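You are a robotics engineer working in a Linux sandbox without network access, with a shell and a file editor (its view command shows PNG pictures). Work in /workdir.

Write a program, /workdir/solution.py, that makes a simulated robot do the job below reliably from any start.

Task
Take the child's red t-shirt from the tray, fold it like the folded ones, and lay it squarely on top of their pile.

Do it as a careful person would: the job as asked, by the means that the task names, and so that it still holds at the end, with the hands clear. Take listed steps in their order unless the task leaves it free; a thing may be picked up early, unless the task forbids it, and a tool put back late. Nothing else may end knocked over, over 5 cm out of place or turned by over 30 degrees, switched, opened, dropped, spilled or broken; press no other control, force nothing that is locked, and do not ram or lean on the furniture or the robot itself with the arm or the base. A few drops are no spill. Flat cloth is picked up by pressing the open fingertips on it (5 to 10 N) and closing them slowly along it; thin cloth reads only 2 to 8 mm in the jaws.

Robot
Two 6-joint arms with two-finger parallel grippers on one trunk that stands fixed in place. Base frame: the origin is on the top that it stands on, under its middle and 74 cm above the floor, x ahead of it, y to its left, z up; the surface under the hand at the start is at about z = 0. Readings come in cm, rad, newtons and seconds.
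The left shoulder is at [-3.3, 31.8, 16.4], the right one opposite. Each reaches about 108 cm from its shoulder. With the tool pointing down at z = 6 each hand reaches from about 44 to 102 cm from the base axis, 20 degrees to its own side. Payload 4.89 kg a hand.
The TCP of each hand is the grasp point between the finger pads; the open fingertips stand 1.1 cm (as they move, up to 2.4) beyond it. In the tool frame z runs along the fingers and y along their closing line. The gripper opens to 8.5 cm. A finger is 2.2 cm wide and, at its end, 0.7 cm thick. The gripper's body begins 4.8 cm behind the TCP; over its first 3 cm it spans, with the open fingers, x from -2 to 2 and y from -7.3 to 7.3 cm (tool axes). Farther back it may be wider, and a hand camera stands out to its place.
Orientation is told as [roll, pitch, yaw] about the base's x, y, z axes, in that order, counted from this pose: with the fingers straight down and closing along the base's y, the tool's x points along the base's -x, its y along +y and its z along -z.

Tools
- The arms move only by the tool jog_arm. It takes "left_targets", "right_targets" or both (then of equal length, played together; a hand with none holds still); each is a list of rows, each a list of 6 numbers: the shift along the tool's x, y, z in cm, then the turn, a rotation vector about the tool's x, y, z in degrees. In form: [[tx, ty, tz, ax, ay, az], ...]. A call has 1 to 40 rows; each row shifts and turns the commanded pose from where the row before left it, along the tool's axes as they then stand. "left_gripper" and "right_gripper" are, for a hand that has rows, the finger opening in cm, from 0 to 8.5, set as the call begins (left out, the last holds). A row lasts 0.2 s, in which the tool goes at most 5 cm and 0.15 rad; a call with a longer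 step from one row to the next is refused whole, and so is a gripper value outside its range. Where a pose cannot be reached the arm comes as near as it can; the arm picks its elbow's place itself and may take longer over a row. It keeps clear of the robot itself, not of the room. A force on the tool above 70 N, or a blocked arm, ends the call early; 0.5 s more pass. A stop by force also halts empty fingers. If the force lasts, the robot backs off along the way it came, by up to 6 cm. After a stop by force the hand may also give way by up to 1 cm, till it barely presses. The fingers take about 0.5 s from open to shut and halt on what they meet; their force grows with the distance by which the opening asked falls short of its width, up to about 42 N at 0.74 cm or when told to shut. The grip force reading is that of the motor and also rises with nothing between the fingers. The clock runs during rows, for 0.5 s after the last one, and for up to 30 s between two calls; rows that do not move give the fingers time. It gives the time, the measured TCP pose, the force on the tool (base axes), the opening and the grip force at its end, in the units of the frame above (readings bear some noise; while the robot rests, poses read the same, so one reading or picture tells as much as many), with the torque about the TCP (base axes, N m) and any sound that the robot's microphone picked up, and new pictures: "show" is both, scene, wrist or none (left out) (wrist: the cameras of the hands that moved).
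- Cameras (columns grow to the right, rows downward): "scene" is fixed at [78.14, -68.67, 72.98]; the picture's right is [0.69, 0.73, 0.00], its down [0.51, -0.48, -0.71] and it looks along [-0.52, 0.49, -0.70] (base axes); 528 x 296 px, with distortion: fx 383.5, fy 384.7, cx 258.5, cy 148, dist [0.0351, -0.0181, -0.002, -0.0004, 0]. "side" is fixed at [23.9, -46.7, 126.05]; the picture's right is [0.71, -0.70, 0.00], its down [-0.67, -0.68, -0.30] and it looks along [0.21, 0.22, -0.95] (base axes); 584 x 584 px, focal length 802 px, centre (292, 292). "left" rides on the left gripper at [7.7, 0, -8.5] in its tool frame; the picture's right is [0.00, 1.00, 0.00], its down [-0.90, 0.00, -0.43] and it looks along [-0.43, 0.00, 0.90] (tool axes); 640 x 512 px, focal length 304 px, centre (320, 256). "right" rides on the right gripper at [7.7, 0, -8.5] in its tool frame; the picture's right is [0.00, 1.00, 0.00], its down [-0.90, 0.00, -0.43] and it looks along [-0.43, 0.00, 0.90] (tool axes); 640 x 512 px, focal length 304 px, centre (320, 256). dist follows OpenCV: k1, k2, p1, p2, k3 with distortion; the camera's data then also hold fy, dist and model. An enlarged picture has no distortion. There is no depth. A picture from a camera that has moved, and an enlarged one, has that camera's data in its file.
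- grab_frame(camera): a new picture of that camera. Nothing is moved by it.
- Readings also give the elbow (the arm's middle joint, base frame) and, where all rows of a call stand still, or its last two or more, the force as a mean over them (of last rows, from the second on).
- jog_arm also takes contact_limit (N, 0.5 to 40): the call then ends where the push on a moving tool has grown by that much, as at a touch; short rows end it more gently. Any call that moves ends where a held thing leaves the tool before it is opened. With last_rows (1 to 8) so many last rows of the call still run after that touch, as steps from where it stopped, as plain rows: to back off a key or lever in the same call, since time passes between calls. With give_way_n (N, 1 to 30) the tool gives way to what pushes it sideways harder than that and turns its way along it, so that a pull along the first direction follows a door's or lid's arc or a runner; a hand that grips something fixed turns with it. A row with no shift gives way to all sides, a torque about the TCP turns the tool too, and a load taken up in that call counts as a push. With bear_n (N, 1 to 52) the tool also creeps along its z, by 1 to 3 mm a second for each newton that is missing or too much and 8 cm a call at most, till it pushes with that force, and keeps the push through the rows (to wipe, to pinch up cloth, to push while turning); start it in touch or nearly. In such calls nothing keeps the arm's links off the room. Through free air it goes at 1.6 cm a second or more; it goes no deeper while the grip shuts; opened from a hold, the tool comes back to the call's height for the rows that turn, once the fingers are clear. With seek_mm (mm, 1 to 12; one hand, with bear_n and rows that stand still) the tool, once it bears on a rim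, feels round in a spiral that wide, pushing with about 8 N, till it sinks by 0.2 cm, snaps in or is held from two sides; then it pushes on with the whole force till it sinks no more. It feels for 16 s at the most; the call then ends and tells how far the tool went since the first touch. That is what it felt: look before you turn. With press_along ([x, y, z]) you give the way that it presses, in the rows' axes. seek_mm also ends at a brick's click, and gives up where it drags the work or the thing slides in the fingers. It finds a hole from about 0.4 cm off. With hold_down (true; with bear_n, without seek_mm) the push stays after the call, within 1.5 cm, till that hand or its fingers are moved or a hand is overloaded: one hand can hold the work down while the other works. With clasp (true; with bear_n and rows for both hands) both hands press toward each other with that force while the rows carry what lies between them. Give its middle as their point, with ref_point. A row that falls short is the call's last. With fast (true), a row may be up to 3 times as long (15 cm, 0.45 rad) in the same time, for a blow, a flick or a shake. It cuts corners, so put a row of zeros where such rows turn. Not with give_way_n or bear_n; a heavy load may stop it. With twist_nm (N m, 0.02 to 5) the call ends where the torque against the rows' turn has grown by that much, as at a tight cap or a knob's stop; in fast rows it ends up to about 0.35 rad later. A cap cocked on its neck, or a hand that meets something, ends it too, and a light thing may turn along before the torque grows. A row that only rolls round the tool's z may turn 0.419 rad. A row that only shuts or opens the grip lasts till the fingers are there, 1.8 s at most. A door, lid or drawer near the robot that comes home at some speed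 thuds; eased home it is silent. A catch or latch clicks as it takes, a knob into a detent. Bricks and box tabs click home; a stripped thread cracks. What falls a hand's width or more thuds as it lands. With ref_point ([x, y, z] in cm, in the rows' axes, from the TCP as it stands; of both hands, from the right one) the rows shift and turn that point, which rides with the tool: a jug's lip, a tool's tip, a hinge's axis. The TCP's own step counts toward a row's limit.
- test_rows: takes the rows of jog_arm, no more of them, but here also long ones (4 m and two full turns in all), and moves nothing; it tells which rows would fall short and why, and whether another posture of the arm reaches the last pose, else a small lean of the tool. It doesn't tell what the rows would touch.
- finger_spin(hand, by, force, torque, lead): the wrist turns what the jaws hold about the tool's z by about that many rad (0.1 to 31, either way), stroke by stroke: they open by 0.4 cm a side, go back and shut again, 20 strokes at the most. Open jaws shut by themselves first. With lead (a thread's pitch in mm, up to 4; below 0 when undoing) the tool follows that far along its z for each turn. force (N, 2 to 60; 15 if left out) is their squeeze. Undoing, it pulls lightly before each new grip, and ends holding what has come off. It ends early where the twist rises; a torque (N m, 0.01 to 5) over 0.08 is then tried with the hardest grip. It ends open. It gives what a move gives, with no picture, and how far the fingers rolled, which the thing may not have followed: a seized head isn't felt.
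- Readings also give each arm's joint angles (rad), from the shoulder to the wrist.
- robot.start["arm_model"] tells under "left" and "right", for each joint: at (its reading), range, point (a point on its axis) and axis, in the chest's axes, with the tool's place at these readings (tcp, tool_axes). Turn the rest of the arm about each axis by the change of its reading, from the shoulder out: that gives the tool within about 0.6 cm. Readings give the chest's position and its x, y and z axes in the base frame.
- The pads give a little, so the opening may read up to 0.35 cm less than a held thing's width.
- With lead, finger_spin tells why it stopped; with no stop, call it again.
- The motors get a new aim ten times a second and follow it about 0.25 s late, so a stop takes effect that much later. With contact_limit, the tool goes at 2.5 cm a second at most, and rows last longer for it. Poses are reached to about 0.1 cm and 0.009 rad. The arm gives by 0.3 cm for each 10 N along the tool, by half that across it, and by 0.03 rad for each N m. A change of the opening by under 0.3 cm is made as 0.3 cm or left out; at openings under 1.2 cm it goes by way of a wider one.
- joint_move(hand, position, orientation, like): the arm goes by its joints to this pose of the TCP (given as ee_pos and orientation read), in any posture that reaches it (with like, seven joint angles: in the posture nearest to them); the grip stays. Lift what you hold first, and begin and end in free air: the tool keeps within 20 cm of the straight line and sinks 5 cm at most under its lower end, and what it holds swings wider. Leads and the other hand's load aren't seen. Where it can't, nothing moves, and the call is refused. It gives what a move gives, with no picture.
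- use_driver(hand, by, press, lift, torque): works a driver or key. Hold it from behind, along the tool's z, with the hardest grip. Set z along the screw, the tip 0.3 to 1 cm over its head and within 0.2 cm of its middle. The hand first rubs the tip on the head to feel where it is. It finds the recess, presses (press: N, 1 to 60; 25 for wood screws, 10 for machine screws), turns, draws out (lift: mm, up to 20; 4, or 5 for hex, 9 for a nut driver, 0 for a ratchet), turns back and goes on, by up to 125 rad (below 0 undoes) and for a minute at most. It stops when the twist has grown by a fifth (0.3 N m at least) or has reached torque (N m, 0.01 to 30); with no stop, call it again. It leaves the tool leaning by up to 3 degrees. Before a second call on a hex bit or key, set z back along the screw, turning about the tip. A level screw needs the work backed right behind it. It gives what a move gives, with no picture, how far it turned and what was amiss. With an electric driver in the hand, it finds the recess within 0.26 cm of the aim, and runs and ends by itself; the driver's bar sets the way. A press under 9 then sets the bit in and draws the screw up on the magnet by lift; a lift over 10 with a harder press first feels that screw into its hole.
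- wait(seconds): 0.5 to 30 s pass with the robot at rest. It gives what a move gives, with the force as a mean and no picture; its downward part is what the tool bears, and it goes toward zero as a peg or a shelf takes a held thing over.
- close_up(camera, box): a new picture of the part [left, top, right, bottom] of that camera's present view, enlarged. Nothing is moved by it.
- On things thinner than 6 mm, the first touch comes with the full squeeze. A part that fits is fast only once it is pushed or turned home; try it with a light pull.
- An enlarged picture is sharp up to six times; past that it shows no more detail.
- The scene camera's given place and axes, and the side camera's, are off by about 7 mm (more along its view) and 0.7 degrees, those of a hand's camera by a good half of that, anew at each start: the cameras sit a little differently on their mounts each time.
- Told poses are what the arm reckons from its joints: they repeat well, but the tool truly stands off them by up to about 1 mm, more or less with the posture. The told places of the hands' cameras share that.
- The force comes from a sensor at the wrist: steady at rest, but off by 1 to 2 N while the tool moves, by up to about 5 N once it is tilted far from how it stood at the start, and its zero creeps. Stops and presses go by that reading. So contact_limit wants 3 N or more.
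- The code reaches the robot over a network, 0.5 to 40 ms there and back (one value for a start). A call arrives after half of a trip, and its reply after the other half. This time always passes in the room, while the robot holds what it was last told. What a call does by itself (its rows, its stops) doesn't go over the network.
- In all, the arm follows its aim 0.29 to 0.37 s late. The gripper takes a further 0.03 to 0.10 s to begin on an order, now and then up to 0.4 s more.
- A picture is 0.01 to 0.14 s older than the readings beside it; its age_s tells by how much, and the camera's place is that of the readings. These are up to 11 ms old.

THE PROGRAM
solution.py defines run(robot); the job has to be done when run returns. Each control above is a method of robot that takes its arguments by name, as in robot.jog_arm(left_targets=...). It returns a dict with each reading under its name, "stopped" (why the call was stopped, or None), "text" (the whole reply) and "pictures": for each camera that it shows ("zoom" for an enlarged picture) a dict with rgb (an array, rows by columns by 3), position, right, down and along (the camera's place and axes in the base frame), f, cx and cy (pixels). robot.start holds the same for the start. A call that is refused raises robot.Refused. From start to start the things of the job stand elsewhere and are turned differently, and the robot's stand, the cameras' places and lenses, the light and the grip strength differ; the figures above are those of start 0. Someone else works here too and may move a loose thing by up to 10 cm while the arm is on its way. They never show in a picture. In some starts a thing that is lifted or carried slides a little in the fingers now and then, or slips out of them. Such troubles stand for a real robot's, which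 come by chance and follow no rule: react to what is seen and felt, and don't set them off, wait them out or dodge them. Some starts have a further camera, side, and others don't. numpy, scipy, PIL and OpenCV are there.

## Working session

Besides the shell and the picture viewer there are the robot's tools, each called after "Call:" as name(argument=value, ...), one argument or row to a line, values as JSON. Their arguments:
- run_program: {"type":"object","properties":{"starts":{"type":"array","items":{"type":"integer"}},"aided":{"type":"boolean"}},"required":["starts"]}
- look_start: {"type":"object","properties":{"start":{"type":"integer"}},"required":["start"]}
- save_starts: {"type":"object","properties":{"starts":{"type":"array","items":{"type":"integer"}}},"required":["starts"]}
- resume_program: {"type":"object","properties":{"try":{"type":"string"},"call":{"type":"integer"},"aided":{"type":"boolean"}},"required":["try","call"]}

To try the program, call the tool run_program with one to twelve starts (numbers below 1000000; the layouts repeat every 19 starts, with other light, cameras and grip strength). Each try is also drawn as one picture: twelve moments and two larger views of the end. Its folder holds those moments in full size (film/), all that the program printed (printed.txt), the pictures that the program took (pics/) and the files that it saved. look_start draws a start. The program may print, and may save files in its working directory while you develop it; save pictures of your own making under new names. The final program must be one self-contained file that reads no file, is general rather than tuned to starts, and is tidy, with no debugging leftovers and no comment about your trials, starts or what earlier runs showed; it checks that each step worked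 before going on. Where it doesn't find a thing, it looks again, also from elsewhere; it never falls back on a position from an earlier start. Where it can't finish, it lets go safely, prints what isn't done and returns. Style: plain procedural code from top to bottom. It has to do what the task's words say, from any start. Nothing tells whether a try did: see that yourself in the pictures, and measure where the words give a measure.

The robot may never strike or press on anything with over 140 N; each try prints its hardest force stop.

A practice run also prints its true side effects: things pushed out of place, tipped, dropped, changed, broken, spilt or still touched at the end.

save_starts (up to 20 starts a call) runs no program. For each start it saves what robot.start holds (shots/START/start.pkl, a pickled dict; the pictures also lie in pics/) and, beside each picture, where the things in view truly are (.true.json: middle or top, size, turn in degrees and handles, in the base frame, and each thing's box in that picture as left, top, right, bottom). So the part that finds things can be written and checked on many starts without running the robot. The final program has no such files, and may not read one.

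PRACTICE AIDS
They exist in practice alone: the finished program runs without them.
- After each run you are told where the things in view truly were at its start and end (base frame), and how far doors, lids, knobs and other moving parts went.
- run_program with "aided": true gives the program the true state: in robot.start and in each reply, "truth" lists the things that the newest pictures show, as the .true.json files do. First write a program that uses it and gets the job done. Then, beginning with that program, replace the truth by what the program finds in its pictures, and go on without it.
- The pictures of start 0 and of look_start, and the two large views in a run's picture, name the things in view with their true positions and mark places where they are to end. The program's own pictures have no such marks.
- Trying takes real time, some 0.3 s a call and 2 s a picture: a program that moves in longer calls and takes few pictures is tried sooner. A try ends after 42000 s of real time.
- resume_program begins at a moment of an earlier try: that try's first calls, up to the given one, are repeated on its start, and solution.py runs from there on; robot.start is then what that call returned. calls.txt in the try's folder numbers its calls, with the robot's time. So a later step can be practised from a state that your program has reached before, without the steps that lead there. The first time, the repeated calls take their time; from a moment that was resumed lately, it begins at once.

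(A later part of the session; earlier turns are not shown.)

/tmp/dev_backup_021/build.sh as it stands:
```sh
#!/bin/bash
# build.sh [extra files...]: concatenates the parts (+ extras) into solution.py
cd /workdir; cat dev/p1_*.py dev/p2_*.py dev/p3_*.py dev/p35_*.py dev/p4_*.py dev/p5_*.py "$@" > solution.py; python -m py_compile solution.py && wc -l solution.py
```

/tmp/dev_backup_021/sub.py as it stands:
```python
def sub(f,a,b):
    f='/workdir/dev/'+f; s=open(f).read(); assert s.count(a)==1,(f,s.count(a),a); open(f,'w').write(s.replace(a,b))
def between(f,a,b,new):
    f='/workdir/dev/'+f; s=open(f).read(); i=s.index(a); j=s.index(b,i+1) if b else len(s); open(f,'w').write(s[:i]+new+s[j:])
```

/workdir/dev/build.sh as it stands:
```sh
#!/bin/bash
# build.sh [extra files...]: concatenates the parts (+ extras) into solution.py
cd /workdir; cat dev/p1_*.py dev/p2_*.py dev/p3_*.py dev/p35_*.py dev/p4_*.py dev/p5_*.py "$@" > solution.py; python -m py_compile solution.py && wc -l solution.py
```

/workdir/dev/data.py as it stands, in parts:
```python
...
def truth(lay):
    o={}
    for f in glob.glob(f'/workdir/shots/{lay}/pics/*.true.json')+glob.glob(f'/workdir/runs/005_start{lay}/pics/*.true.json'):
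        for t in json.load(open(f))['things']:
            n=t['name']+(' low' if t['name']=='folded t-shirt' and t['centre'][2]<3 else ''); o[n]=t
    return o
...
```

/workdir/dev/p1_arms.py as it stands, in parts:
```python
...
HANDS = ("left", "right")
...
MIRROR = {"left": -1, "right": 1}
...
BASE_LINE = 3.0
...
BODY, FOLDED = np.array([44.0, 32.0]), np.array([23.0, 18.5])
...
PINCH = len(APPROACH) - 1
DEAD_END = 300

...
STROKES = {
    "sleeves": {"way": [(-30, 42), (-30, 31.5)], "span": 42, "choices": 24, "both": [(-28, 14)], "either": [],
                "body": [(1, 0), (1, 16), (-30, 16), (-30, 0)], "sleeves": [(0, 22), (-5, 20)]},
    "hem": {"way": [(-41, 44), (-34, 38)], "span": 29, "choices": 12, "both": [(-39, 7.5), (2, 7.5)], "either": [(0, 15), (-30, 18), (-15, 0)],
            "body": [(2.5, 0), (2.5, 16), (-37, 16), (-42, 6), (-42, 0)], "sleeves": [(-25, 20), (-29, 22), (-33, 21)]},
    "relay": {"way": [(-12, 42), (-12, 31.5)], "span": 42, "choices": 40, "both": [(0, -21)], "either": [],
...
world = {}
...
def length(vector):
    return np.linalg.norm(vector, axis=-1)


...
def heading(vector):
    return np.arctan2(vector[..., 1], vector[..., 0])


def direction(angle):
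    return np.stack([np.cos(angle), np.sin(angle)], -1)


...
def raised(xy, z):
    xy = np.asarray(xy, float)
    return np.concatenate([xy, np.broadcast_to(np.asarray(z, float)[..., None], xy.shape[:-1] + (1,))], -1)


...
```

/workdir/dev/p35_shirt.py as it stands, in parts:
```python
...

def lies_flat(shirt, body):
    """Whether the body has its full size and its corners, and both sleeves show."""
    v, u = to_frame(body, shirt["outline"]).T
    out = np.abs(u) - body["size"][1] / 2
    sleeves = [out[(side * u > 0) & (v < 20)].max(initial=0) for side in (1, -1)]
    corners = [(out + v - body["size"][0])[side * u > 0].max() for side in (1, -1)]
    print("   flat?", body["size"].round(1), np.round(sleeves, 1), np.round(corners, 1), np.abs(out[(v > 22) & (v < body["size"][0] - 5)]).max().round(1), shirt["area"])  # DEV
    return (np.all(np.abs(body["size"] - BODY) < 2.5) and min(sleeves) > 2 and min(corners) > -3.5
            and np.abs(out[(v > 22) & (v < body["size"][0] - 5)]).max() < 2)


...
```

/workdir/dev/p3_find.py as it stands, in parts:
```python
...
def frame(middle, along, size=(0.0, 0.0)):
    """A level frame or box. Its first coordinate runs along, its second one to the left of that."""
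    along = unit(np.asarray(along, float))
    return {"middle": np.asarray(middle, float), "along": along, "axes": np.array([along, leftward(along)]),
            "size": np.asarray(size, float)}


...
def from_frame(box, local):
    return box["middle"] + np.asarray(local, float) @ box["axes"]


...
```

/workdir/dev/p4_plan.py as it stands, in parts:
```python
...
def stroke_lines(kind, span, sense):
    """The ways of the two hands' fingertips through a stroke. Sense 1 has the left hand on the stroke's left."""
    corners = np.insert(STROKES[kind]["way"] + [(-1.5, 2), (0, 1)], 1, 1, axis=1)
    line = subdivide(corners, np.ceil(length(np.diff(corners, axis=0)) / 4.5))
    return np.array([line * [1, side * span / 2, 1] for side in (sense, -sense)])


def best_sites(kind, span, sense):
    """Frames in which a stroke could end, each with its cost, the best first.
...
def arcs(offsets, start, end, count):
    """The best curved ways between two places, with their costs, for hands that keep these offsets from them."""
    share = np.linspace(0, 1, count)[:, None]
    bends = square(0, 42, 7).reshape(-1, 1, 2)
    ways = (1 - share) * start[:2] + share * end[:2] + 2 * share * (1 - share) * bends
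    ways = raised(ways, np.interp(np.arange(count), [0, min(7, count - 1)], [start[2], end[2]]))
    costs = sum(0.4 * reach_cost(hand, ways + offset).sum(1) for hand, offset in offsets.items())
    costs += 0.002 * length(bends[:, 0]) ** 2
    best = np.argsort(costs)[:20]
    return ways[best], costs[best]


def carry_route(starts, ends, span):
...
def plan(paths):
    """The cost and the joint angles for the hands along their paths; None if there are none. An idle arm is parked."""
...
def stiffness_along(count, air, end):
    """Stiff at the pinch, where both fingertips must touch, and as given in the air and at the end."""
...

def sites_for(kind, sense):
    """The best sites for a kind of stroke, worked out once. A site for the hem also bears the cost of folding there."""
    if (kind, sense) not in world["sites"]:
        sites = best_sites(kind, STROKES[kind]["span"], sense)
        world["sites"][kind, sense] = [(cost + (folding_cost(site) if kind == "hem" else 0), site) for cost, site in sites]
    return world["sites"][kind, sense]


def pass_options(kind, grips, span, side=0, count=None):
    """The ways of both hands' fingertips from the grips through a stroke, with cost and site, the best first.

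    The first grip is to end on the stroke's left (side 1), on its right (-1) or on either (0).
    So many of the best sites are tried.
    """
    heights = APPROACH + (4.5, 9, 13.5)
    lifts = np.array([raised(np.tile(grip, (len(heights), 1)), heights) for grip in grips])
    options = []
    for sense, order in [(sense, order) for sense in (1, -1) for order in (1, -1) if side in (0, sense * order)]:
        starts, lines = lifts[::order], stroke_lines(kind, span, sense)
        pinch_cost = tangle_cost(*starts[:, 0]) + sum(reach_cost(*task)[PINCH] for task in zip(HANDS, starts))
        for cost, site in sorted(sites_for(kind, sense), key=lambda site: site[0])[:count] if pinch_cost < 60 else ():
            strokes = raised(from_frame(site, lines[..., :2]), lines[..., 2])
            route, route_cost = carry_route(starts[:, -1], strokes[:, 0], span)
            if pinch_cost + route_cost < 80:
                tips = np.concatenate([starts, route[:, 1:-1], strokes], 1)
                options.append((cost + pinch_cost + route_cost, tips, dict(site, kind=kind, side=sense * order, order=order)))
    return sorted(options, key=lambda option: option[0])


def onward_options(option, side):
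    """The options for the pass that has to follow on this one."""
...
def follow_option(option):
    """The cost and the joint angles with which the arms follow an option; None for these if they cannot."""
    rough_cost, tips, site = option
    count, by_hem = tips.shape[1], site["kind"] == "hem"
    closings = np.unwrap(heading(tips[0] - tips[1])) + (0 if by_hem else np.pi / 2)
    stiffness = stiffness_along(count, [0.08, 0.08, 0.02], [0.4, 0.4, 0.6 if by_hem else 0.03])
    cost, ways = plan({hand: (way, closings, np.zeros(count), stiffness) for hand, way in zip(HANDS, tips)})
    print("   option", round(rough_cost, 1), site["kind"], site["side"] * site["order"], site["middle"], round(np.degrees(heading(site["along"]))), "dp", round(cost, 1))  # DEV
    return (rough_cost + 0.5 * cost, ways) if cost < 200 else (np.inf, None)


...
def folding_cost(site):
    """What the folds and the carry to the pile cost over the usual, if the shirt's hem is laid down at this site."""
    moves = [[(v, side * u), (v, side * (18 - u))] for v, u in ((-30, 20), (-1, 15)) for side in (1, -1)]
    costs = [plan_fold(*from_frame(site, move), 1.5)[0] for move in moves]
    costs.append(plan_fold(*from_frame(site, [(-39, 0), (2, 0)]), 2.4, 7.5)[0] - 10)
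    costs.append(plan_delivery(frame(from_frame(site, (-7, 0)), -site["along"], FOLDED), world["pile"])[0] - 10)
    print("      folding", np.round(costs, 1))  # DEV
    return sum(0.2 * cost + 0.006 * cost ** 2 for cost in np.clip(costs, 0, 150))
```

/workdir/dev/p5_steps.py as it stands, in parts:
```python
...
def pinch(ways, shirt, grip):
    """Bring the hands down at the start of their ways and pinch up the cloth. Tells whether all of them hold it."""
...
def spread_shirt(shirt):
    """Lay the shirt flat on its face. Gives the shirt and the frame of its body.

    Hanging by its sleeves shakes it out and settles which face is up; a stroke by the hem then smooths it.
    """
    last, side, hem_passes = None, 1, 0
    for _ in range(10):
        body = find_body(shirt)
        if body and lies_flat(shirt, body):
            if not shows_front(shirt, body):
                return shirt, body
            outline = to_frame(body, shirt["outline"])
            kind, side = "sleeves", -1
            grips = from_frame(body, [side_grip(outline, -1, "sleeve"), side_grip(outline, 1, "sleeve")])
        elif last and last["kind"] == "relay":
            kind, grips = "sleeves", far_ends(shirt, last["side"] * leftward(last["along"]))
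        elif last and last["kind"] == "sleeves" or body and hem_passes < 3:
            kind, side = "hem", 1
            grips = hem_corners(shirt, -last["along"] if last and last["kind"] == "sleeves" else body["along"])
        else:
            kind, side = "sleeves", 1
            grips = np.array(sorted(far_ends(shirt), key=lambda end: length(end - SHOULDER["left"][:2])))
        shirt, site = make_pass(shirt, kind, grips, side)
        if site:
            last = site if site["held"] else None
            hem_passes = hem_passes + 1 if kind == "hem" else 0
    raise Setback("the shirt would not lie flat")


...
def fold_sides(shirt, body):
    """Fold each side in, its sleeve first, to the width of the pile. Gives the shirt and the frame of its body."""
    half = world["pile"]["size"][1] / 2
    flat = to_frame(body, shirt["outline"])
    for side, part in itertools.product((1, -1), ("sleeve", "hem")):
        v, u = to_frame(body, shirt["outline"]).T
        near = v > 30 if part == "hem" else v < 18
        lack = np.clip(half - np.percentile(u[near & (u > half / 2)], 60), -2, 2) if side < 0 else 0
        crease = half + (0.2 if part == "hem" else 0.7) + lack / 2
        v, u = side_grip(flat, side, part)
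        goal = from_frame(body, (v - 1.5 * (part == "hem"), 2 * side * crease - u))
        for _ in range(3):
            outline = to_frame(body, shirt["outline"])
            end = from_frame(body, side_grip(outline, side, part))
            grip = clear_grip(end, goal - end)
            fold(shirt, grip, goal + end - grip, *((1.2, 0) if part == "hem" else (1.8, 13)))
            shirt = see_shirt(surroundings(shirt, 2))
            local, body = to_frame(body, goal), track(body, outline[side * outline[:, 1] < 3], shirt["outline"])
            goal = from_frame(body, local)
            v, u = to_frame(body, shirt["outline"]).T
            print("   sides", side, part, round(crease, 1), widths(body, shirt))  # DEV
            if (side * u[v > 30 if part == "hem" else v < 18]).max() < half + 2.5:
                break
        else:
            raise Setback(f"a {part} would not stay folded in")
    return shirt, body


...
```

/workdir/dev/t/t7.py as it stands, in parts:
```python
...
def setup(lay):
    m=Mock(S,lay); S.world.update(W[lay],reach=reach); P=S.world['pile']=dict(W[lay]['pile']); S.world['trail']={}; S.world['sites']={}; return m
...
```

```bash
cd /workdir/dev; cat > /tmp/e1.py <<'EOF'
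from sub import *
sub('p4_plan.py','''    costs += 0.002 * length(bends[:, 0]) ** 2
''','''    costs += 0.002 * length(bends[:, 0]) ** 2
    for hand in offsets:
        beyond = np.where(MIRROR[hand] * ways[..., 1] > 0, ways[..., 0] - BASE_LINE, -10)
        costs += 100 * ((beyond.max(1) > 0) & (beyond.min(1) < -25))
''')
sub('p4_plan.py','''    """The best curved ways between two places, with their costs, for hands that keep these offsets from them."""''','''    """The best curved ways between two places, with their costs, for hands that keep these offsets from them.

    An arm cannot sweep past the mast on the far side of it.
    """''')
sub('p4_plan.py','0.2 * cost + 0.006 * cost ** 2 for cost in np.clip(costs, 0, 150)','0.3 * cost + 0.008 * cost ** 2 for cost in np.clip(costs, 0, 150)')
sub('p1_arms.py','DEAD_END = 300','DEAD_END = 400')
# narrower shoulders
sub('p5_steps.py','crease = half + (0.2 if part == "hem" else 0.7) + lack / 2','crease = half + (0.2 if part == "hem" else 0) + lack / 2')
sub('p5_steps.py','lack = np.clip(half - np.percentile(u[near & (u > half / 2)], 60), -2, 2) if side < 0 else 0','wanted = half if part == "hem" else half - 0.7\n        lack = np.clip(wanted - np.percentile(u[near & (u > half / 2)], 60), -2, 2) if side < 0 else 0')
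# flatness: less strict on repeats
sub('p35_shirt.py','''def lies_flat(shirt, body):
    """Whether the body has its full size and its corners, and both sleeves show."""''','''def lies_flat(shirt, body, slack):
    """Whether the body has its full size and its corners, and both sleeves show, give or take the slack."""''')
sub('p35_shirt.py','''    return (np.all(np.abs(body["size"] - BODY) < 2.5) and min(sleeves) > 2 and min(corners) > -3.5
            and np.abs(out[(v > 22) & (v < body["size"][0] - 5)]).max() < 2)''','''    return (np.all(np.abs(body["size"] - BODY) < 2.5 + slack) and min(sleeves) > 2 - slack and min(corners) > -3.8 - 2 * slack
            and np.abs(out[(v > 22) & (v < body["size"][0] - 5)]).max() < 2 + slack)''')
sub('p5_steps.py','lies_flat(shirt, body):','lies_flat(shirt, body, 0.5 * max(hem_passes - 1, 0)):')
EOF
PYTHONPATH=. python /tmp/e1.py; cd /workdir; dev/build.sh dev/x_log.py; cd dev/t; export OMP_NUM_THREADS=1; (python t6.py 14 > /tmp/a.txt 2>&1 &  python t6.py 2 > /tmp/b.txt 2>&1; wait); cat /tmp/a.txt /tmp/b.txt; grep -h "sides" ../../runs/033_start5{32,33,36,40}/log.txt
```

```text
1557 solution.py
14 | relay -1 [-32.  14.] -100 |  32.1; | sleeves 1 [-22.   0.] -35 |  93.5; | hem -1 [-62.  28.] 150 |  1.1  1.1  1.1  2.2 43.  52.4; |  88.9; | 256 | direct inf | goal (-25,0) 61 carry 38
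2 | relay 1 [12. 26.] 85 |  405.5; | relay 1 [12. 26.] 85 |  412.9; | None | None | FAIL; | 445
151.3 1621    sides 1 sleeve 9.8 -14.4/8.8 -20.3/8.6 -20.0/8.5 -15.9/8.7 -15.9/9.3 -15.7/13.1 -15.5/12.1 v 0.4 44.1
167.6 1801    sides 1 hem 9.3 -14.2/8.9 -20.4/8.6 -19.8/8.5 -15.9/8.7 -15.9/8.6 -15.7/8.3 -15.4/8.3 v 0.4 44.4
186.1 2100    sides -1 sleeve 10.0 -9.5/8.9 -9.5/8.7 -9.6/8.4 -10.2/8.7 -12.9/8.5 -14.9/8.5 -11.9/8.2 v 0.5 44.4
204.5 2270    sides -1 hem 9.6 -9.3/8.7 -9.3/8.8 -9.4/8.7 -9.7/8.7 -9.8/8.5 -9.4/8.1 -9.2/8.0 v 0.1 44.8
178.9 1784    sides 1 sleeve 9.9 -14.4/9.1 -19.6/9.3 -19.0/9.0 -15.7/8.9 -15.8/11.5 -15.4/14.7 -14.6/13.3 v 0.2 42.9
209.5 1988    sides 1 hem 9.4 -14.8/9.4 -19.8/9.5 -18.8/9.4 -15.7/9.2 -15.7/9.4 -15.4/9.0 -14.4/9.4 v 0.3 43.3
228.2 2254    sides -1 sleeve 9.8 -8.8/9.3 -9.0/9.4 -9.1/9.3 -9.2/9.3 -11.9/9.5 -14.2/9.3 -13.6/9.4 v -0.4 43.2
256.0 2459    sides -1 hem 9.3 -8.5/9.4 -8.8/9.6 -8.9/9.3 -9.1/9.1 -9.1/9.4 -8.5/8.8 -8.7/8.3 v -0.3 43.4
183.9 1911    sides 1 sleeve 9.9 -15.3/9.2 -20.2/9.2 -18.8/9.1 -16.4/9.6 -16.4/11.1 -15.5/12.5 -14.9/13.4 v 0.3 43.6
200.2 2113    sides 1 hem 9.4 -15.2/9.1 -20.5/9.3 -19.0/9.6 -16.4/9.9 -16.3/10.0 -15.4/9.0 -14.5/8.5 v 0.1 44.0
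222.3 2360    sides -1 sleeve 9.9 -8.6/9.1 -8.9/9.4 -9.1/9.5 -9.5/9.8 -11.1/10.1 -13.7/9.4 -14.6/8.7 v 0.3 43.9
239.6 2534    sides -1 hem 9.3 -8.7/9.0 -9.1/9.4 -9.5/9.7 -10.3/10.0 -10.3/9.9 -9.3/9.0 -8.7/8.2 v 0.4 44.8
179.8 1742    sides 1 sleeve 10.0 -14.6/10.3 -19.8/13.1 -20.3/11.4 -16.0/10.8 -16.1/12.5 -15.4/15.0 -15.5/15.6 v 0.1 43.8
196.1 2011    sides 1 sleeve 10.0 -15.1/11.4 -19.8/10.8 -20.0/9.5 -16.0/8.4 -16.0/10.4 -15.7/13.5 -15.7/10.3 v 0.3 43.8
211.4 2286    sides 1 sleeve 10.0 -15.2/11.3 -20.0/10.6 -15.7/9.0 -15.9/8.1 -16.1/9.9 -15.7/13.5 -15.9/9.8 v 0.5 43.6
228.3 2477    sides 1 hem 9.5 -15.2/11.3 -20.0/10.6 -15.7/9.5 -15.9/8.5 -16.1/7.2 -15.7/6.7 -15.8/8.1 v 0.5 43.8
247.2 2742    sides -1 sleeve 9.5 -6.6/11.4 -7.6/10.6 -8.7/9.4 -9.4/8.6 -12.1/7.2 -14.7/6.8 -13.6/8.1 v 0.5 43.4
266.1 2907    sides -1 hem 10.5 -6.7/11.3 -7.6/10.5 -8.7/9.4 -9.3/8.4 -10.6/7.2 -11.0/6.4 -11.1/7.6 v 0.6 43.8
```

```bash
cd /workdir/dev/t; cat > t17.py <<'EOF'
from t7 import *
lay=int(sys.argv[1]); m=setup(lay)
t=truth(lay)['wash tray']; F=S.frame(t['centre'][:2],S.direction(np.radians(t['yaw']-97)))
g=S.from_frame(F,[(-6,8),(6.6,-6.9)])
for sense in (1,-1): print('  sleeves',sense,' '.join('(%d,%d)%d:%d'%(*s['middle'],np.degrees(S.heading(s['along'])),c) for c,s in S.sites_for('sleeves',sense)))
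opts=S.pass_options('relay',g,42); R=[]
for o in opts:
    on=S.onward_options(o,1); R.append((o[0]+(on[0][0] if on else 400),o,on))
R.sort(key=lambda r:r[0])
for k,(c,o,on) in enumerate(R):
    s=o[2]
    if s['middle'][0]<-14: 
        print(k,round(c,1)); 
        if S.follow_option(o)[1]: [S.follow_option(x) for x in on[:3]]
EOF
export OMP_NUM_THREADS=1; timeout 550 python t17.py 2 | cut -c1-500
```

```text
  sleeves 1 (-18,2)-35:1 (-22,8)-30:1 (-18,8)-19:1 (-20,4)-45:1 (-14,4)-24:2 (-24,10)-40:2 (-14,8)-10:2 (-14,-2)-30:3 (-14,0)-45:4 (-26,8)-50:4 (-24,22)29:4 (-28,28)55:4 (-26,24)40:4 (-10,4)-14:5 (-26,30)45:5 (-32,32)59:5 (-12,10)0:5 (-22,2)-55:6 (-30,28)29:6 (-30,34)50:6 (-30,30)70:6 (-34,32)35:6 (-30,12)-35:6 (-32,30)20:6
  sleeves -1 (-42,4)-125:5 (-44,8)-135:6 (-38,2)-114:6 (-40,18)165:7 (-56,38)140:8 (-38,16)155:8 (-52,32)145:8 (-54,36)130:9 (-44,22)160:9 (-42,20)150:11 (-48,26)155:11 (-44,24)125:11 (-42,16)175:11 (-36,4)-130:11 (-48,12)-140:12 (-46,10)-125:12 (-42,22)135:12 (-48,28)130:12 (-46,26)140:12 (-32,30)80:12 (-34,-2)-109:13 (-48,4)-130:13 (-52,14)-149:14 (-50,32)119:14
18 26.0
   option 11.1 relay -1 [-36.   8.] -100 dp 23.1
   option 14.9 sleeves 1 [-18.   2.] -35 dp inf
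   option 15.0 sleeves 1 [-18.   8.] -20 dp inf
   option 16.0 sleeves 1 [-22.   8.] -30 dp inf
26 29.2
   option 10.1 relay -1 [-34.  16.] -110 dp 11.6
   option 19.1 sleeves -1 [-42.   4.] -125 dp inf
   option 20.1 sleeves -1 [-38.   2.] -115 dp inf
   option 20.1 sleeves 1 [-18.   2.] -35 dp inf
28 29.8
   option 11.3 relay -1 [-32.  14.] -100 dp 11.5
   option 18.5 sleeves -1 [-42.   4.] -125 dp inf
   option 19.0 sleeves -1 [-44.   8.] -135 dp inf
   option 19.4 sleeves -1 [-38.   2.] -115 dp inf
29 30.1
   option 15.6 relay 1 [-34.  26.] 75 dp 15.9
   option 14.4 sleeves 1 [-18.   2.] -35 dp inf
   option 15.1 sleeves 1 [-18.   8.] -20 dp inf
   option 15.9 sleeves 1 [-22.   8.] -30 dp inf
32 31.8
   option 16.5 relay 1 [-26.  18.] 90 dp 20.4
   option 15.3 sleeves 1 [-18.   8.] -20 dp inf
   option 15.4 sleeves 1 [-18.   2.] -35 dp inf
   option 16.8 sleeves 1 [-22.   8.] -30 dp inf
33 32.0
   option 12.8 relay -1 [-40.  12.] -105 dp 26.1
   option 19.2 sleeves 1 [-18.   2.] -35 dp inf
   option 19.3 sleeves -1 [-42.   4.] -125 dp inf
   option 19.3 sleeves 1 [-18.   8.] -20 dp inf
39 34.4
   option 19.6 relay 1 [-32.  20.] 85 dp 22.6
   option 14.8 sleeves 1 [-18.   8.] -20 dp inf
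   option 14.8 sleeves 1 [-18.   2.] -35 dp inf
   option 15.9 sleeves 1 [-22.   8.] -30 dp inf
40 34.4
   option 14.3 relay -1 [-24.  14.] -95 dp 7.6
   option 20.1 sleeves -1 [-44.   8.] -135 dp inf
   option 21.5 sleeves -1 [-42.   4.] -125 dp inf
   option 22.9 sleeves -1 [-38.   2.] -115 dp inf
43 34.8
   option 15.5 relay -1 [-18.  10.] -85 dp 5.5
   option 19.2 sleeves 1 [-18.   8.] -20 dp inf
   option 19.3 sleeves 1 [-18.   2.] -35 dp 53.8
   option 19.5 sleeves 1 [-22.   8.] -30 dp inf
67 41.0
   option 35.6 relay -1 [-24.  14.] -95 dp inf
75 43.7
   option 36.1 relay -1 [-18.  10.] -85 dp inf
76 44.3
   option 39.0 relay -1 [-34.  16.] -110 dp inf
80 46.2
   option 41.1 relay -1 [-32.  14.] -100 dp inf
81 48.2
   option 42.4 relay 1 [-24.  16.] -90 dp inf
89 54.2
   option 48.4 relay -1 [-36.   8.] -100 dp inf
90 55.7
   option 46.3 relay 1 [-18.  12.] -90 dp inf
91 56.5
   option 50.4 relay -1 [-40.  12.] -105 dp inf
94 70.2
   option 64.0 relay 1 [-26.  18.] 90 dp inf
95 80.4
   option 71.8 relay 1 [-34.  26.] 75 dp inf
96 81.1
   option 76.2 relay 1 [-32.  20.] 85 dp inf
```

```bash
cd /workdir/dev; cat > /tmp/e1.py <<'EOF'
from sub import *
between('p4_plan.py','def sites_for','def pass_options','''def plan_stroke(kind, tips, pinch=True):
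    """The cost and the joint angles for both hands along the ways of their fingertips, which may begin with a pinch."""
    count = tips.shape[1]
    closings = np.unwrap(heading(tips[0] - tips[1])) + (0 if kind == "hem" else np.pi / 2)
    stiffness = stiffness_along(count + (0 if pinch else PINCH + 2), [0.08, 0.08, 0.02], [0.4, 0.4, 0.6 if kind == "hem" else 0.03])
    return plan({hand: (way, closings, np.zeros(count), stiffness[-count:]) for hand, way in zip(HANDS, tips)})


def sites_for(kind, sense):
    """The sites at which the arms can make a kind of stroke, with their costs, the best first.

    They are worked out once. A site for the hem also bears the cost of folding the shirt there.
    """
    if (kind, sense) not in world["sites"]:
        lines, sites = stroke_lines(kind, STROKES[kind]["span"], sense), []
        for cost, site in best_sites(kind, STROKES[kind]["span"], sense):
            if kind != "relay":
                cost += 0.2 * plan_stroke(kind, raised(from_frame(site, lines[..., :2]), lines[..., 2]), False)[0]
            if cost < DEAD_END:
                sites.append((cost + (folding_cost(site) if kind == "hem" else 0), site))
        world["sites"][kind, sense] = sorted(sites, key=lambda site: site[0])
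    return world["sites"][kind, sense]


''')
sub('p4_plan.py','sorted(sites_for(kind, sense), key=lambda site: site[0])[:count]','sites_for(kind, sense)[:count]')
between('p4_plan.py','''    count, by_hem = ''','''    print("   option''','''    cost, ways = plan_stroke(site["kind"], tips)
''')
EOF
PYTHONPATH=. python /tmp/e1.py; cd /workdir; dev/build.sh dev/x_log.py; cd dev/t; export OMP_NUM_THREADS=1; (python t6.py 14 > /tmp/a.txt 2>&1 &  python t6.py 2 > /tmp/b.txt 2>&1; wait); cat /tmp/a.txt /tmp/b.txt
```

```text
1570 solution.py
14 | relay -1 [-32.  14.] -100 |  32.2; | sleeves 1 [-22.   0.] -35 |  94.3; | hem -1 [-62.  28.] 150 |  1.1  1.1  1.1  2.2 43.  52.4; |  89.5; | 276 | direct inf | goal (-25,0) 61 carry 38
2 | relay -1 [-32.  14.] -100 |  31.3; | sleeves -1 [-54.  36.] 130 |  97.0; | hem 1 [-22.   2.] -45 |  1.1  1.1  7.8 13.1 24.  37.2; |  80.9; | 187 | direct inf | goal (-48,28) 136 carry 21
```

```bash
cd /workdir; dev/build.sh dev/x_log.py; cp solution.py dev/old/v035.py
```

```text
1570 solution.py
```

Call:
run_program(
  starts=[553,554,556,557,565,569],
)

```text
start 553: the program ran to its end; ended at 552 s after 218 calls; force stops 0; side effects: none; picture: runs/035_start553/film.png
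truly, at the start (base frame, cm): small red t-shirt middle [35.9, -2.0, 3.9], its own corners (two of the hem, then the upper outer ends) [[39.2, 1.2, 0.7], [35.5, -0.7, 0.5], [27.9, 1.0, 0.5], [43.6, -9.0, 0.5]], the middle of its top edge [32.4, -6.4, 1.1], 21% lying open; wash tray middle [36.0, -2.8, 1.6], turned 127.0 degrees
truly, at the end (base frame, cm): small red t-shirt middle [-16.8, 51.5, 6.3], its own corners (two of the hem, then the upper outer ends) [[-18.9, 43.7, 5.7], [-21.7, 49.5, 5.8], [-19.1, 49.0, 6.8], [-8.7, 45.0, 4.6]], the middle of its top edge [-24.2, 42.0, 5.1], 30% lying open; folded t-shirt middle [-17.8, 50.1, 3.9], turned 137.0 degrees; folded t-shirt middle [-18.3, 50.7, 1.8], turned 134.0 degrees; linen board middle [-18.1, 50.5, 0.4], turned 135.0 degrees

start 554: the program ran to its end; ended at 673 s after 254 calls; force stops 0; side effects: none; picture: runs/035_start554/film.png
truly, at the start (base frame, cm): small red t-shirt middle [40.3, -1.0, 3.9], its own corners (two of the hem, then the upper outer ends) [[43.7, 2.1, 0.7], [40.0, 0.3, 0.5], [32.3, 2.1, 0.5], [47.8, -8.2, 0.5]], the middle of its top edge [36.8, -5.3, 1.1], 21% lying open; wash tray middle [40.3, -1.8, 1.6], turned 126.0 degrees
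truly, at the end (base frame, cm): small red t-shirt middle [-12.3, 52.4, 6.4], its own corners (two of the hem, then the upper outer ends) [[-12.7, 41.7, 5.5], [-17.6, 49.7, 6.7], [-16.9, 51.3, 7.5], [-10.7, 49.0, 5.5]], the middle of its top edge [-15.8, 41.9, 5.1], 29% lying open; folded t-shirt middle [-12.8, 50.7, 3.9], turned 148.0 degrees; linen board middle [-13.1, 51.1, 0.4], turned 146.0 degrees

start 556: the program ran to its end; ended at 323 s after 130 calls; force stops 0; side effects: none; picture: runs/035_start556/film.png
truly, at the start (base frame, cm): small red t-shirt middle [66.8, -28.7, 3.9], its own corners (two of the hem, then the upper outer ends) [[69.9, -25.3, 0.7], [66.4, -27.4, 0.5], [58.6, -26.2, 0.5], [74.9, -35.2, 0.5]], the middle of its top edge [63.7, -33.2, 1.1], 21% lying open; wash tray middle [66.9, -29.4, 1.6], turned 130.0 degrees
truly, at the end (base frame, cm): small red t-shirt middle [22.0, 17.8, 6.3], its own corners (two of the hem, then the upper outer ends) [[22.1, 10.0, 6.2], [14.4, 13.5, 5.5], [17.7, 15.1, 6.5], [29.6, 13.8, 5.1]], the middle of its top edge [18.3, 6.7, 5.1], 30% lying open; folded t-shirt middle [21.0, 15.5, 3.9], turned 155.0 degrees; folded t-shirt middle [20.4, 15.7, 1.8], turned 153.0 degrees; linen board middle [20.6, 15.7, 0.4], turned 154.0 degrees

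start 557: the program ran to its end; ended at 605 s after 236 calls; force stops 0; side effects: none; picture: runs/035_start557/film.png
truly, at the start (base frame, cm): small red t-shirt middle [35.6, -1.0, 3.9], its own corners (two of the hem, then the upper outer ends) [[38.4, 2.6, 0.7], [35.0, 0.2, 0.5], [27.2, 0.9, 0.5], [44.1, -6.9, 0.5]], the middle of its top edge [32.7, -5.8, 1.1], 20% lying open; wash tray middle [35.7, -1.8, 1.6], turned 135.0 degrees
truly, at the end (base frame, cm): small red t-shirt middle [-19.5, 46.9, 6.3], its own corners (two of the hem, then the upper outer ends) [[-23.0, 41.2, 5.5], [-28.4, 47.5, 5.8], [-22.8, 48.9, 5.7], [-20.1, 40.1, 7.2]], the middle of its top edge [-29.6, 41.2, 5.1], 29% lying open; folded t-shirt middle [-20.8, 46.4, 3.9], turned 120.0 degrees; folded t-shirt middle [-21.2, 47.3, 1.8], turned 118.0 degrees; linen board middle [-21.0, 46.9, 0.4], turned 119.0 degrees

start 565: the program ran to its end; ended at 371 s after 134 calls; force stops 0; side effects: none; picture: runs/035_start565/film.png
truly, at the start (base frame, cm): small red t-shirt middle [28.4, 0.5, 3.9], its own corners (two of the hem, then the upper outer ends) [[30.2, 4.7, 0.7], [27.6, 1.5, 0.5], [19.8, 0.1, 0.5], [38.2, -2.9, 0.5]], the middle of its top edge [27.0, -4.9, 1.1], 21% lying open; wash tray middle [28.8, -0.2, 1.6], turned 150.0 degrees
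truly, at the end (base frame, cm): small red t-shirt middle [-49.5, 17.2, 1.4], its own corners (two of the hem, then the upper outer ends) [[-55.3, 18.1, 1.2], [-52.5, 20.4, 0.8], [-51.4, 21.8, 1.7], [-51.6, 8.0, 1.2]], the middle of its top edge [-61.6, 20.4, 0.3], 28% lying open; folded t-shirt middle [-20.2, 49.0, 3.9], turned 149.0 degrees; folded t-shirt middle [-20.5, 49.0, 1.8], turned 146.0 degrees; linen board middle [-20.5, 49.4, 0.4], turned 148.0 degrees
The shirt is not folded on the pile: the hands have no way to the pile.

start 569: the program ran to its end; ended at 121 s after 39 calls; force stops 0; side effects: none; picture: runs/035_start569/film.png
truly, at the start (base frame, cm): small red t-shirt middle [59.2, -20.6, 3.9], its own corners (two of the hem, then the upper outer ends) [[62.9, -17.8, 0.7], [59.1, -19.3, 0.5], [51.6, -16.7, 0.5], [66.1, -28.4, 0.5]], the middle of its top edge [55.3, -24.5, 1.1], 20% lying open; wash tray middle [59.2, -21.4, 1.6], turned 120.0 degrees
truly, at the end (base frame, cm): small red t-shirt middle [24.9, -39.7, 0.7], its own corners (two of the hem, then the upper outer ends) [[33.9, -18.1, 1.2], [46.4, -45.7, 0.2], [27.4, -59.5, 1.7], [12.5, -23.6, 0.4]], the middle of its top edge [28.9, -36.6, 0.9], 64% lying open; folded t-shirt middle [16.2, 20.6, 3.9], turned 132.0 degrees; folded t-shirt middle [15.5, 21.5, 1.8], turned 130.0 degrees; linen board middle [15.9, 21.1, 0.4], turned 131.0 degrees
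The shirt is not folded on the pile: the left hand did not get where it was to go (out of reach).
```

```bash
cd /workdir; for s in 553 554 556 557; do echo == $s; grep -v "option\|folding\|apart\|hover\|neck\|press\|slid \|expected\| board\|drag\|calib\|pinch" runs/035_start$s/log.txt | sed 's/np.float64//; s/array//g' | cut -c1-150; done
```

```text
== 553
 57.3   63    pile (([-17.5,  49.2]), ([22.3, 18.4]), (46.0))
 61.0  436    planned 27.8
 61.0  436 pass sleeves 1 [[26.7, 1.2], [45.6, -5.3]] relay -1 [-34.  16.] -105
132.9  954    planned 90.3
132.9  954 pass sleeves 1 [[-54.8, 20.7], [-13.3, 9.6]] sleeves -1 [-46.  26.] 125
186.9 1195    planned 79.2
186.9 1195 pass hem 1 [[-22.6, 13.0], [-45.4, -1.7]] hem 1 [-22.   2.] -45
223.2 1495    flat? [42.2 32.5] [2.7 4.5] [-3.2 -1.1] 1.1 1328.1875
223.2 1496 fold [-31.1  36.7] [-42.9  25.2] ['left'] 1.0
253.5 1648    sides 1 sleeve 9.2 -15.4/8.5 -20.8/8.6 -19.6/8.8 -15.8/10.0 -16.3/13.4 -15.9/15.1 -15.8/14.9 v 0.0 41.8
253.5 1648 fold [-12.2  13.1] [-19.    7.5] ['left'] 6.3
273.4 1706    sides 1 hem 9.4 -15.3/8.6 -20.8/8.6 -15.8/8.8 -16.1/9.2 -16.2/9.1 -15.8/8.6 -15.7/7.8 v 0.1 42.4
273.4 1707 fold [-54.3   8.7] [-41.   23.2] ['left'] 1.0
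290.9 1775    sides -1 sleeve 9.1 -9.0/8.5 -9.8/8.6 -9.3/8.8 -10.4/9.3 -13.6/9.2 -16.3/8.5 -9.9/7.6 v 0.2 42.7
290.9 1775 fold [-33.8  -5.3] [-25.3   0.6] ['left'] 12.1
314.4 1859    sides -1 hem 9.7 -9.2/8.3 -9.7/8.6 -9.2/9.0 -8.9/9.5 -8.8/9.3 -8.8/8.3 -9.0/7.4 v 0.0 43.0
314.4 1859    collar 7.4 31.0
354.0 2091    box [23.64875292 18.5       ] -9.5/8.0 -8.9/8.7 -8.9/9.0 -9.9/9.1 -10.8/9.4 -9.3/9.5 -9.2/9.2 v -11.8 12.2
356.9 2094    pile (([-17.3,  49.3]), ([22.3, 18.4]), (45.0))
359.6 2097    slide [-25.5 -20.8] 81.5
392.7 2130    slide [ -8.8 -15.1] 27.3
407.5 2147    slide [-1.4 -7. ] 15.3
433.8 2171    slide [-0.1 -1.5] -3.4
435.1 2173    pile (([-42.7,  30.9]), ([22.3 , 18.15]), (131.0))
435.1 2174 carry 30.1 [23.6 18.5]
474.5 2418    box [22.87708349 19.5       ] -9.7/9.3 -9.8/10.3 -9.8/10.1 -11.1/10.0 -10.2/9.6 -9.8/8.5 -9.6/9.2 v -11.4 11.8
474.5 2418    result -8.7/10.1 -8.8/11.2 -9.0/10.9 -10.3/10.8 -9.5/10.4 -9.1/9.2 -8.8/9.9 v -11.2 12.0
474.5 2418    slide [25.4 19.2] -85.0
501.2 2453    slide [24.2 -4.1] -76.5
533.2 2517    slide [-4.8 -0.1] -17.2
552.4 2617    slide [ 0.2 -0.4] -2.1
== 554
 56.5   62    pile (([-14. ,  50.7]), ([22.55, 18.65]), (54.0))
 60.5  210    planned 23.0
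 60.5  210 pass sleeves 1 [[31.0, 2.5], [49.8, -4.4]] relay -1 [-34.  16.] -105
133.2  695    planned 93.7
133.2  695 pass sleeves 1 [[-55.6, 21.9], [-14.4, 9.2]] sleeves -1 [-44.  26.] 125
213.8 1034    planned 84.1
213.8 1034 pass hem 1 [[-17.3, 13.4], [-38.6, -3.4]] hem 1 [-20.   4.] -40
249.1 1320    flat? [39.8 32. ] [2.7 4.2] [-3.3 -2.4] 0.9 1257.4375
249.1 1322    planned 91.9
249.1 1322 pass hem 1 [[-12.6, 13.2], [-28.3, -6.0]] hem 1 [-20.   4.] -40
286.6 1667    flat? [40.1 32.5] [1.7 5. ] [-1.9 -3.9] 1.2 1275.1875
286.6 1668    planned 93.8
286.6 1668 pass hem 1 [[-10.6, 12.9], [-27.2, -4.8]] hem 1 [-20.   4.] -40
319.9 1822    flat? [42.5 32.5] [3.7 3.9] [-3.  -2.5] 2.9 1322.8125
319.9 1823 fold [-32.2  39.2] [-43.5  25.7] ['left'] 1.0
350.0 1931    sides 1 sleeve 9.3 -15.3/7.6 -19.9/7.6 -15.5/7.6 -15.8/9.5 -16.2/12.5 -15.9/14.1 -15.3/14.3 v -0.2 42.6
350.0 1931 fold [-12.  17.] [-16.9  12.3] ['left'] 3.9
366.4 2008    sides 1 hem 9.5 -15.6/7.6 -20.3/7.5 -15.5/7.6 -15.8/7.5 -15.9/9.9 -15.5/9.9 -14.5/9.5 v -0.2 42.7
366.4 2008 fold [-53.4  10.4] [-41.8  23.1] ['left'] 1.0
389.0 2101    sides -1 sleeve 9.9 -9.3/7.6 -10.2/7.6 -10.5/7.7 -11.6/7.7 -13.8/9.9 -14.7/9.7 -15.1/9.4 v -0.1 42.4
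389.0 2101 fold [-30.   -3.1] [-23.7   3.9] ['left'] 13.3
409.1 2159    sides -1 hem 9.3 -9.8/7.2 -10.1/7.7 -9.5/8.1 -9.4/8.2 -9.3/9.6 -8.7/9.7 -8.7/9.2 v -0.3 42.7
409.1 2159    collar 7.1 58.6
444.1 2291    box [22.50429507 18.        ] -8.1/7.6 -8.9/8.0 -9.2/9.2 -9.9/9.0 -10.3/9.6 -8.7/9.6 -8.5/9.6 v -11.3 11.5
447.1 2294    pile (([-13.8,  50.5]), ([22.8, 18.9]), (54.0))
454.4 2304    slide [-33.7 -22.5] 81.4
493.6 2341    slide [ -8.9 -12.5] 23.9
522.6 2368    slide [ 0.1 -3.5] -9.1
537.0 2384    slide [-0.  -0.7] -0.3
537.0 2385    pile (([-47.5,  29.6]), ([22.55, 18.65]), (136.0))
537.0 2386 carry 33.2 [22.5 18. ]
580.0 2677    box [22.29823878 20.5       ] -9.6/10.4 -10.6/10.1 -10.5/10.3 -10.3/10.2 -9.0/10.3 -8.8/9.8 -7.8/9.3 v -11.1 11.5
580.0 2677    result -9.8/11.1 -10.0/10.7 -10.1/10.8 -9.8/10.6 -8.4/10.5 -8.5/9.9 -7.1/9.4 v -10.5 12.2
580.0 2677    slide [33.7 21.8] -81.7
611.7 2736    slide [17.4 18. ] -87.7
630.7 2764    slide [15.1  9.7] -61.6
659.1 2798    slide [2.9 1.7] -16.0
672.9 2815    slide [-0.9 -0.1] -3.5
== 556
 43.5   47    pile (([21.2, 15.2]), ([22.8, 18.9]), (66.0))
 46.6  498    planned 149.1
 46.6  498 pass sleeves 1 [[57.3, -26.1], [76.4, -31.3]] sleeves 1 [ 46. -26.] -55
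117.0  975    planned 113.0
117.0  975 pass hem 1 [[22.1, -13.9], [44.4, 0.9]] hem 1 [54. -2.] 35
164.3 1228    flat? [44.7 33.5] [4.2 3.2] [-1.8 -3.2] 1.2 1452.6875
164.3 1229 fold [22.7 -5.4] [ 31.  -16.8] ['left'] 1.0
187.0 1357    sides 1 sleeve 9.4 -15.5/9.1 -19.9/9.4 -19.6/9.3 -16.0/9.7 -16.0/11.2 -15.9/13.7 -14.9/15.3 v 0.2 44.5
187.0 1357 fold [44.5  7.2] [50.3  0.3] ['left'] 1.2
205.7 1460    sides 1 hem 9.6 -15.8/8.8 -19.9/9.4 -19.7/9.5 -15.9/10.1 -15.9/10.0 -15.7/9.4 -15.3/9.2 v 0.1 44.6
205.7 1461 fold [ 41.  -34.6] [ 30.2 -20.1] ['left'] 1.0
226.5 1633    sides -1 sleeve 9.2 -7.8/8.7 -7.8/9.3 -8.0/9.5 -8.2/10.1 -10.8/10.1 -14.7/9.4 -10.8/9.4 v -0.2 44.6
226.5 1634 fold [ 57.8 -15.3] [56.1 -9.7] ['left'] 1.3
243.6 1692    sides -1 hem 9.7 -7.8/8.6 -7.8/9.4 -7.9/9.6 -8.0/10.1 -8.2/10.0 -8.3/9.2 -9.6/8.8 v -0.1 44.8
243.6 1693    collar 6.8 193.0
276.5 1849    box [23.50798001 18.        ] -5.2/7.2 -8.3/9.7 -9.0/9.5 -9.3/9.1 -9.7/9.0 -9.1/8.9 -9.2/8.8 v -11.8 12.1
279.9 1852    pile (([21. , 15.8]), ([23.05, 18.65]), (67.0))
279.9 1856 carry 45.5 [23.5 18. ]
322.8 2267    box [24.01465473 20.        ] -6.8/10.0 -9.9/9.9 -10.3/10.8 -10.2/9.8 -9.7/8.8 -9.7/8.5 -9.4/8.4 v -12.0 12.1
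322.8 2267    result -6.8/10.0 -10.0/10.0 -10.3/10.8 -10.3/9.8 -9.8/8.8 -9.9/8.3 -9.7/8.1 v -11.3 12.8
== 557
 56.8   62    pile (([-22. ,  47.1]), ([22.05, 18.15]), (26.0))
 60.5  478    planned 32.6
 60.5  478 pass sleeves 1 [[25.9, 1.0], [45.5, -2.9]] relay -1 [-36.  14.] -105
136.5 1026    planned 105.2
136.5 1026 pass sleeves 1 [[-56.0, 19.6], [-16.0, 8.2]] sleeves -1 [-56.  32.] 135
189.4 1297    planned 90.5
189.4 1297 pass hem 1 [[-31.1, 20.7], [-51.1, 4.1]] hem 1 [-22.   2.] -35
222.2 1594    flat? [41.8 32.5] [2.7 4.7] [-3.1 -1.3] 1.5 1314.0625
222.2 1595 fold [-34.1  31.1] [-42.8  18.7] ['left'] 1.0
251.0 1681    sides 1 sleeve 9.1 -13.4/8.8 -20.6/8.8 -20.2/8.7 -16.1/8.9 -14.9/9.5 -15.8/10.9 -15.5/12.1 v 0.1 42.3
251.0 1681 fold [-16.1  11.9] [-21.    8.5] ['left'] 5.9
272.3 1749    sides 1 hem 9.3 -14.1/8.3 -20.7/8.7 -20.3/9.0 -16.1/9.5 -15.1/9.4 -15.3/8.3 -15.0/7.5 v 0.2 42.6
272.3 1750 fold [-54.2   2.4] [-42.9  18.8] ['left'] 1.0
290.1 1843    sides -1 sleeve 9.0 -8.4/8.2 -8.6/8.7 -8.9/8.9 -9.2/9.4 -11.2/9.3 -14.2/8.6 -14.3/7.8 v 0.1 42.1
290.1 1844 fold [-30.6  -7.4] [-25.8   0.1] ['left'] 15.7
309.8 1930    sides -1 hem 9.6 -8.6/8.2 -8.8/8.7 -9.0/8.9 -9.4/9.3 -10.1/9.1 -9.4/7.9 -8.8/6.9 v 0.1 42.1
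309.8 1931    collar 6.9 38.1
344.4 2095    box [23.30860616 18.        ] -8.1/8.2 -8.1/8.7 -8.5/8.7 -9.3/9.0 -9.6/9.6 -9.5/9.4 -9.4/9.0 v -11.7 11.7
347.3 2097    pile (([-22. ,  46.8]), ([22.05, 18.15]), (26.0))
349.8 2101    slide [-23.8 -18.6] 112.9
382.1 2134    slide [ -5.3 -15.2] 53.7
406.2 2156    slide [-3.2 -7.7] 37.9
440.6 2184    slide [-3.2 -5.9] 33.1
479.6 2219    slide [0.4 1.9] 7.5
493.9 2235    slide [-0.2 -0.3] 1.1
495.1 2237    pile (([-45.4,  29.4]), ([22.05, 17.9 ]), (137.0))
495.1 2238 carry 23.4 [23.3 18. ]
535.5 2497    box [22.81983568 19.        ] -9.4/8.8 -9.5/9.6 -9.3/9.5 -9.2/9.3 -9.5/9.2 -9.5/9.1 -9.2/9.3 v -11.4 11.3
535.5 2497    result -8.8/9.6 -8.9/10.2 -8.9/9.9 -9.0/9.6 -9.5/9.3 -9.4/9.0 -9.3/9.1 v -11.3 11.4
535.5 2497    slide [23.6 18.3] -111.8
561.0 2528    slide [22.4  9.9] -85.9
588.7 2567    slide [11.9  2.1] -47.7
604.9 2596    slide [-1.2  0.6] -5.6
```

```bash
cd /workdir; for s in 565 569; do echo == $s; grep -v "apart\|hover\|neck\|calib" runs/035_start$s/log.txt | sed 's/np.float64//; s/array//g' | cut -c1-150 | awk '/option|folding/{n++; if(n>0 && 0) print; next} {print}'; done; grep "option" runs/035_start569/log.txt | tail -8; tail -5 runs/035_start569/calls.txt | cut -c1-600
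```

```text
== 565
 57.3   63    pile (([-20.1,  49.3]), ([22.55, 18.4 ]), (60.0))
 61.0  239    planned 28.1
 61.0  239 pass sleeves 1 [[18.5, -0.2], [38.3, 1.5]] relay -1 [-28.  16.] -100
113.7  421    pinch [('left', 0.4, [38.3, 1.5, 3.1], 1), ('right', 0.4, [18.5, -0.1, 3.1], 0)]
136.2  885    planned 161.3
136.2  885 pass sleeves 1 [[-6.5, 13.1], [-48.8, 21.3]] sleeves 1 [-18.  -4.] -30
200.4  996    pinch [('left', 0.33, [-6.6, 13.0, 2.6], 0), ('right', 0.4, [-48.8, 21.3, 2.6], 0)]
213.6 1150    planned 152.0
213.6 1150 pass hem 1 [[-47.8, -1.1], [-32.3, 22.6]] hem -1 [-54.  22.] 150
233.5 1239    pinch [('left', 0.24, [-32.3, 22.4, 2.7], 0), ('right', 0.35, [-47.7, -0.9, 2.6], 1)]
247.2 1367    flat? [43.1 32.5] [3.1 4.2] [-2.8 -1.7] 1.6 1361.0
247.2 1368 fold [-35.1  -9.4] [-27.3   5.3] ['left'] 11.9
267.2 1412    pinch [('left', 0.35, [-35.7, -9.2, 2.9], 15)]
275.4 1503    sides 1 sleeve 9.2 -15.0/8.1 -20.3/8.3 -15.9/8.4 -16.1/8.6 -16.1/11.1 -16.1/14.1 -16.3/14.9 v -0.6 42.8
275.4 1503 fold [-60.1   7.4] [-55.7  15. ] ['left'] 1.2
284.8 1564    pinch [('left', 0.35, [-60.1, 7.4, 2.6], 0)]
292.2 1628    sides 1 hem 9.4 -14.7/7.8 -20.4/8.2 -16.6/8.4 -16.1/9.0 -16.0/9.5 -15.6/9.1 -15.9/8.3 v -0.6 43.0
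292.2 1628 fold [-20.6  23.1] [-28.6   6.4] ['left'] 5.0
305.2 1661    pinch [('left', 0.35, [-20.7, 23.1, 2.8], 0)]
313.8 1703    sides -1 sleeve 9.4 -9.1/7.5 -9.4/8.2 -9.1/8.5 -10.4/9.0 -13.5/9.6 -15.8/9.2 -9.6/8.1 v -0.6 43.1
313.8 1704 fold [-45.  31.] [-51.4  21.8] ['left'] 1.2
321.9 1726    pinch [('left', 0.24, [-45.1, 30.9, 2.6], 0)]
329.1 1758    sides -1 hem 9.4 -9.3/7.4 -9.3/8.3 -9.1/8.7 -9.1/9.1 -9.3/9.5 -8.7/8.9 -8.1/8.0 v -0.6 43.8
329.1 1758    collar 6.8 41.7
350.6 1819    pinch [('left', 0.44, [-18.0, 9.8, 2.8], 0), ('right', 0.4, [-24.4, -3.0, 2.9], 15)]
362.0 1942    box [24.16134212 18.        ] -8.5/8.2 -7.6/8.6 -8.8/8.9 -10.0/9.1 -10.4/9.2 -9.4/9.3 -6.5/9.1 v -12.1 12.2
365.0 1945    pile (([-20.2,  49. ]), ([22.3, 18.4]), (60.0))
371.2 1953 The shirt is not folded on the pile: the hands have no way to the pile.
== 569
 44.0   48    pile (([16.3, 20.6]), ([22.3 , 18.65]), (43.0))
 46.8  342    planned 214.1
 46.8  342 pass sleeves 1 [[50.4, -16.0], [68.1, -24.6]] sleeves -1 [ 18. -42.] -155
 99.5  534    pinch [('left', 0.41, [68.1, -24.6, 3.0], 0), ('right', 0.43, [49.8, -15.7, 3.0], 15)]
121.3  846 The shirt is not folded on the pile: the left hand did not get where it was to go (out of reach).
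 46.8  312    option 44.9 sleeves -1 [ 14. -32.] -170 dp 45.1
 46.8  317    option 46.4 sleeves -1 [ 16. -30.] -120 dp inf
 46.8  322    option 50.5 sleeves -1 [ 12. -34.] -130 dp inf
 46.8  326    option 50.3 sleeves 1 [ 24. -28.] -110 dp inf
 46.8  331    option 50.5 sleeves 1 [ 12. -34.] -125 dp inf
 46.8  335    option 51.3 sleeves -1 [ 18. -40.] 165 dp 43.3
 46.8  338    option 51.4 sleeves -1 [14. -4.] 145 dp 41.5
 46.8  342    option 53.3 sleeves -1 [ 20. -40.] 150 dp 47.1
35 115.8 s jog_arm
36 117.2 s jog_arm
37 119.2 s jog_arm
38 120.5 s jog_arm
39 121.3 s jog_arm
```

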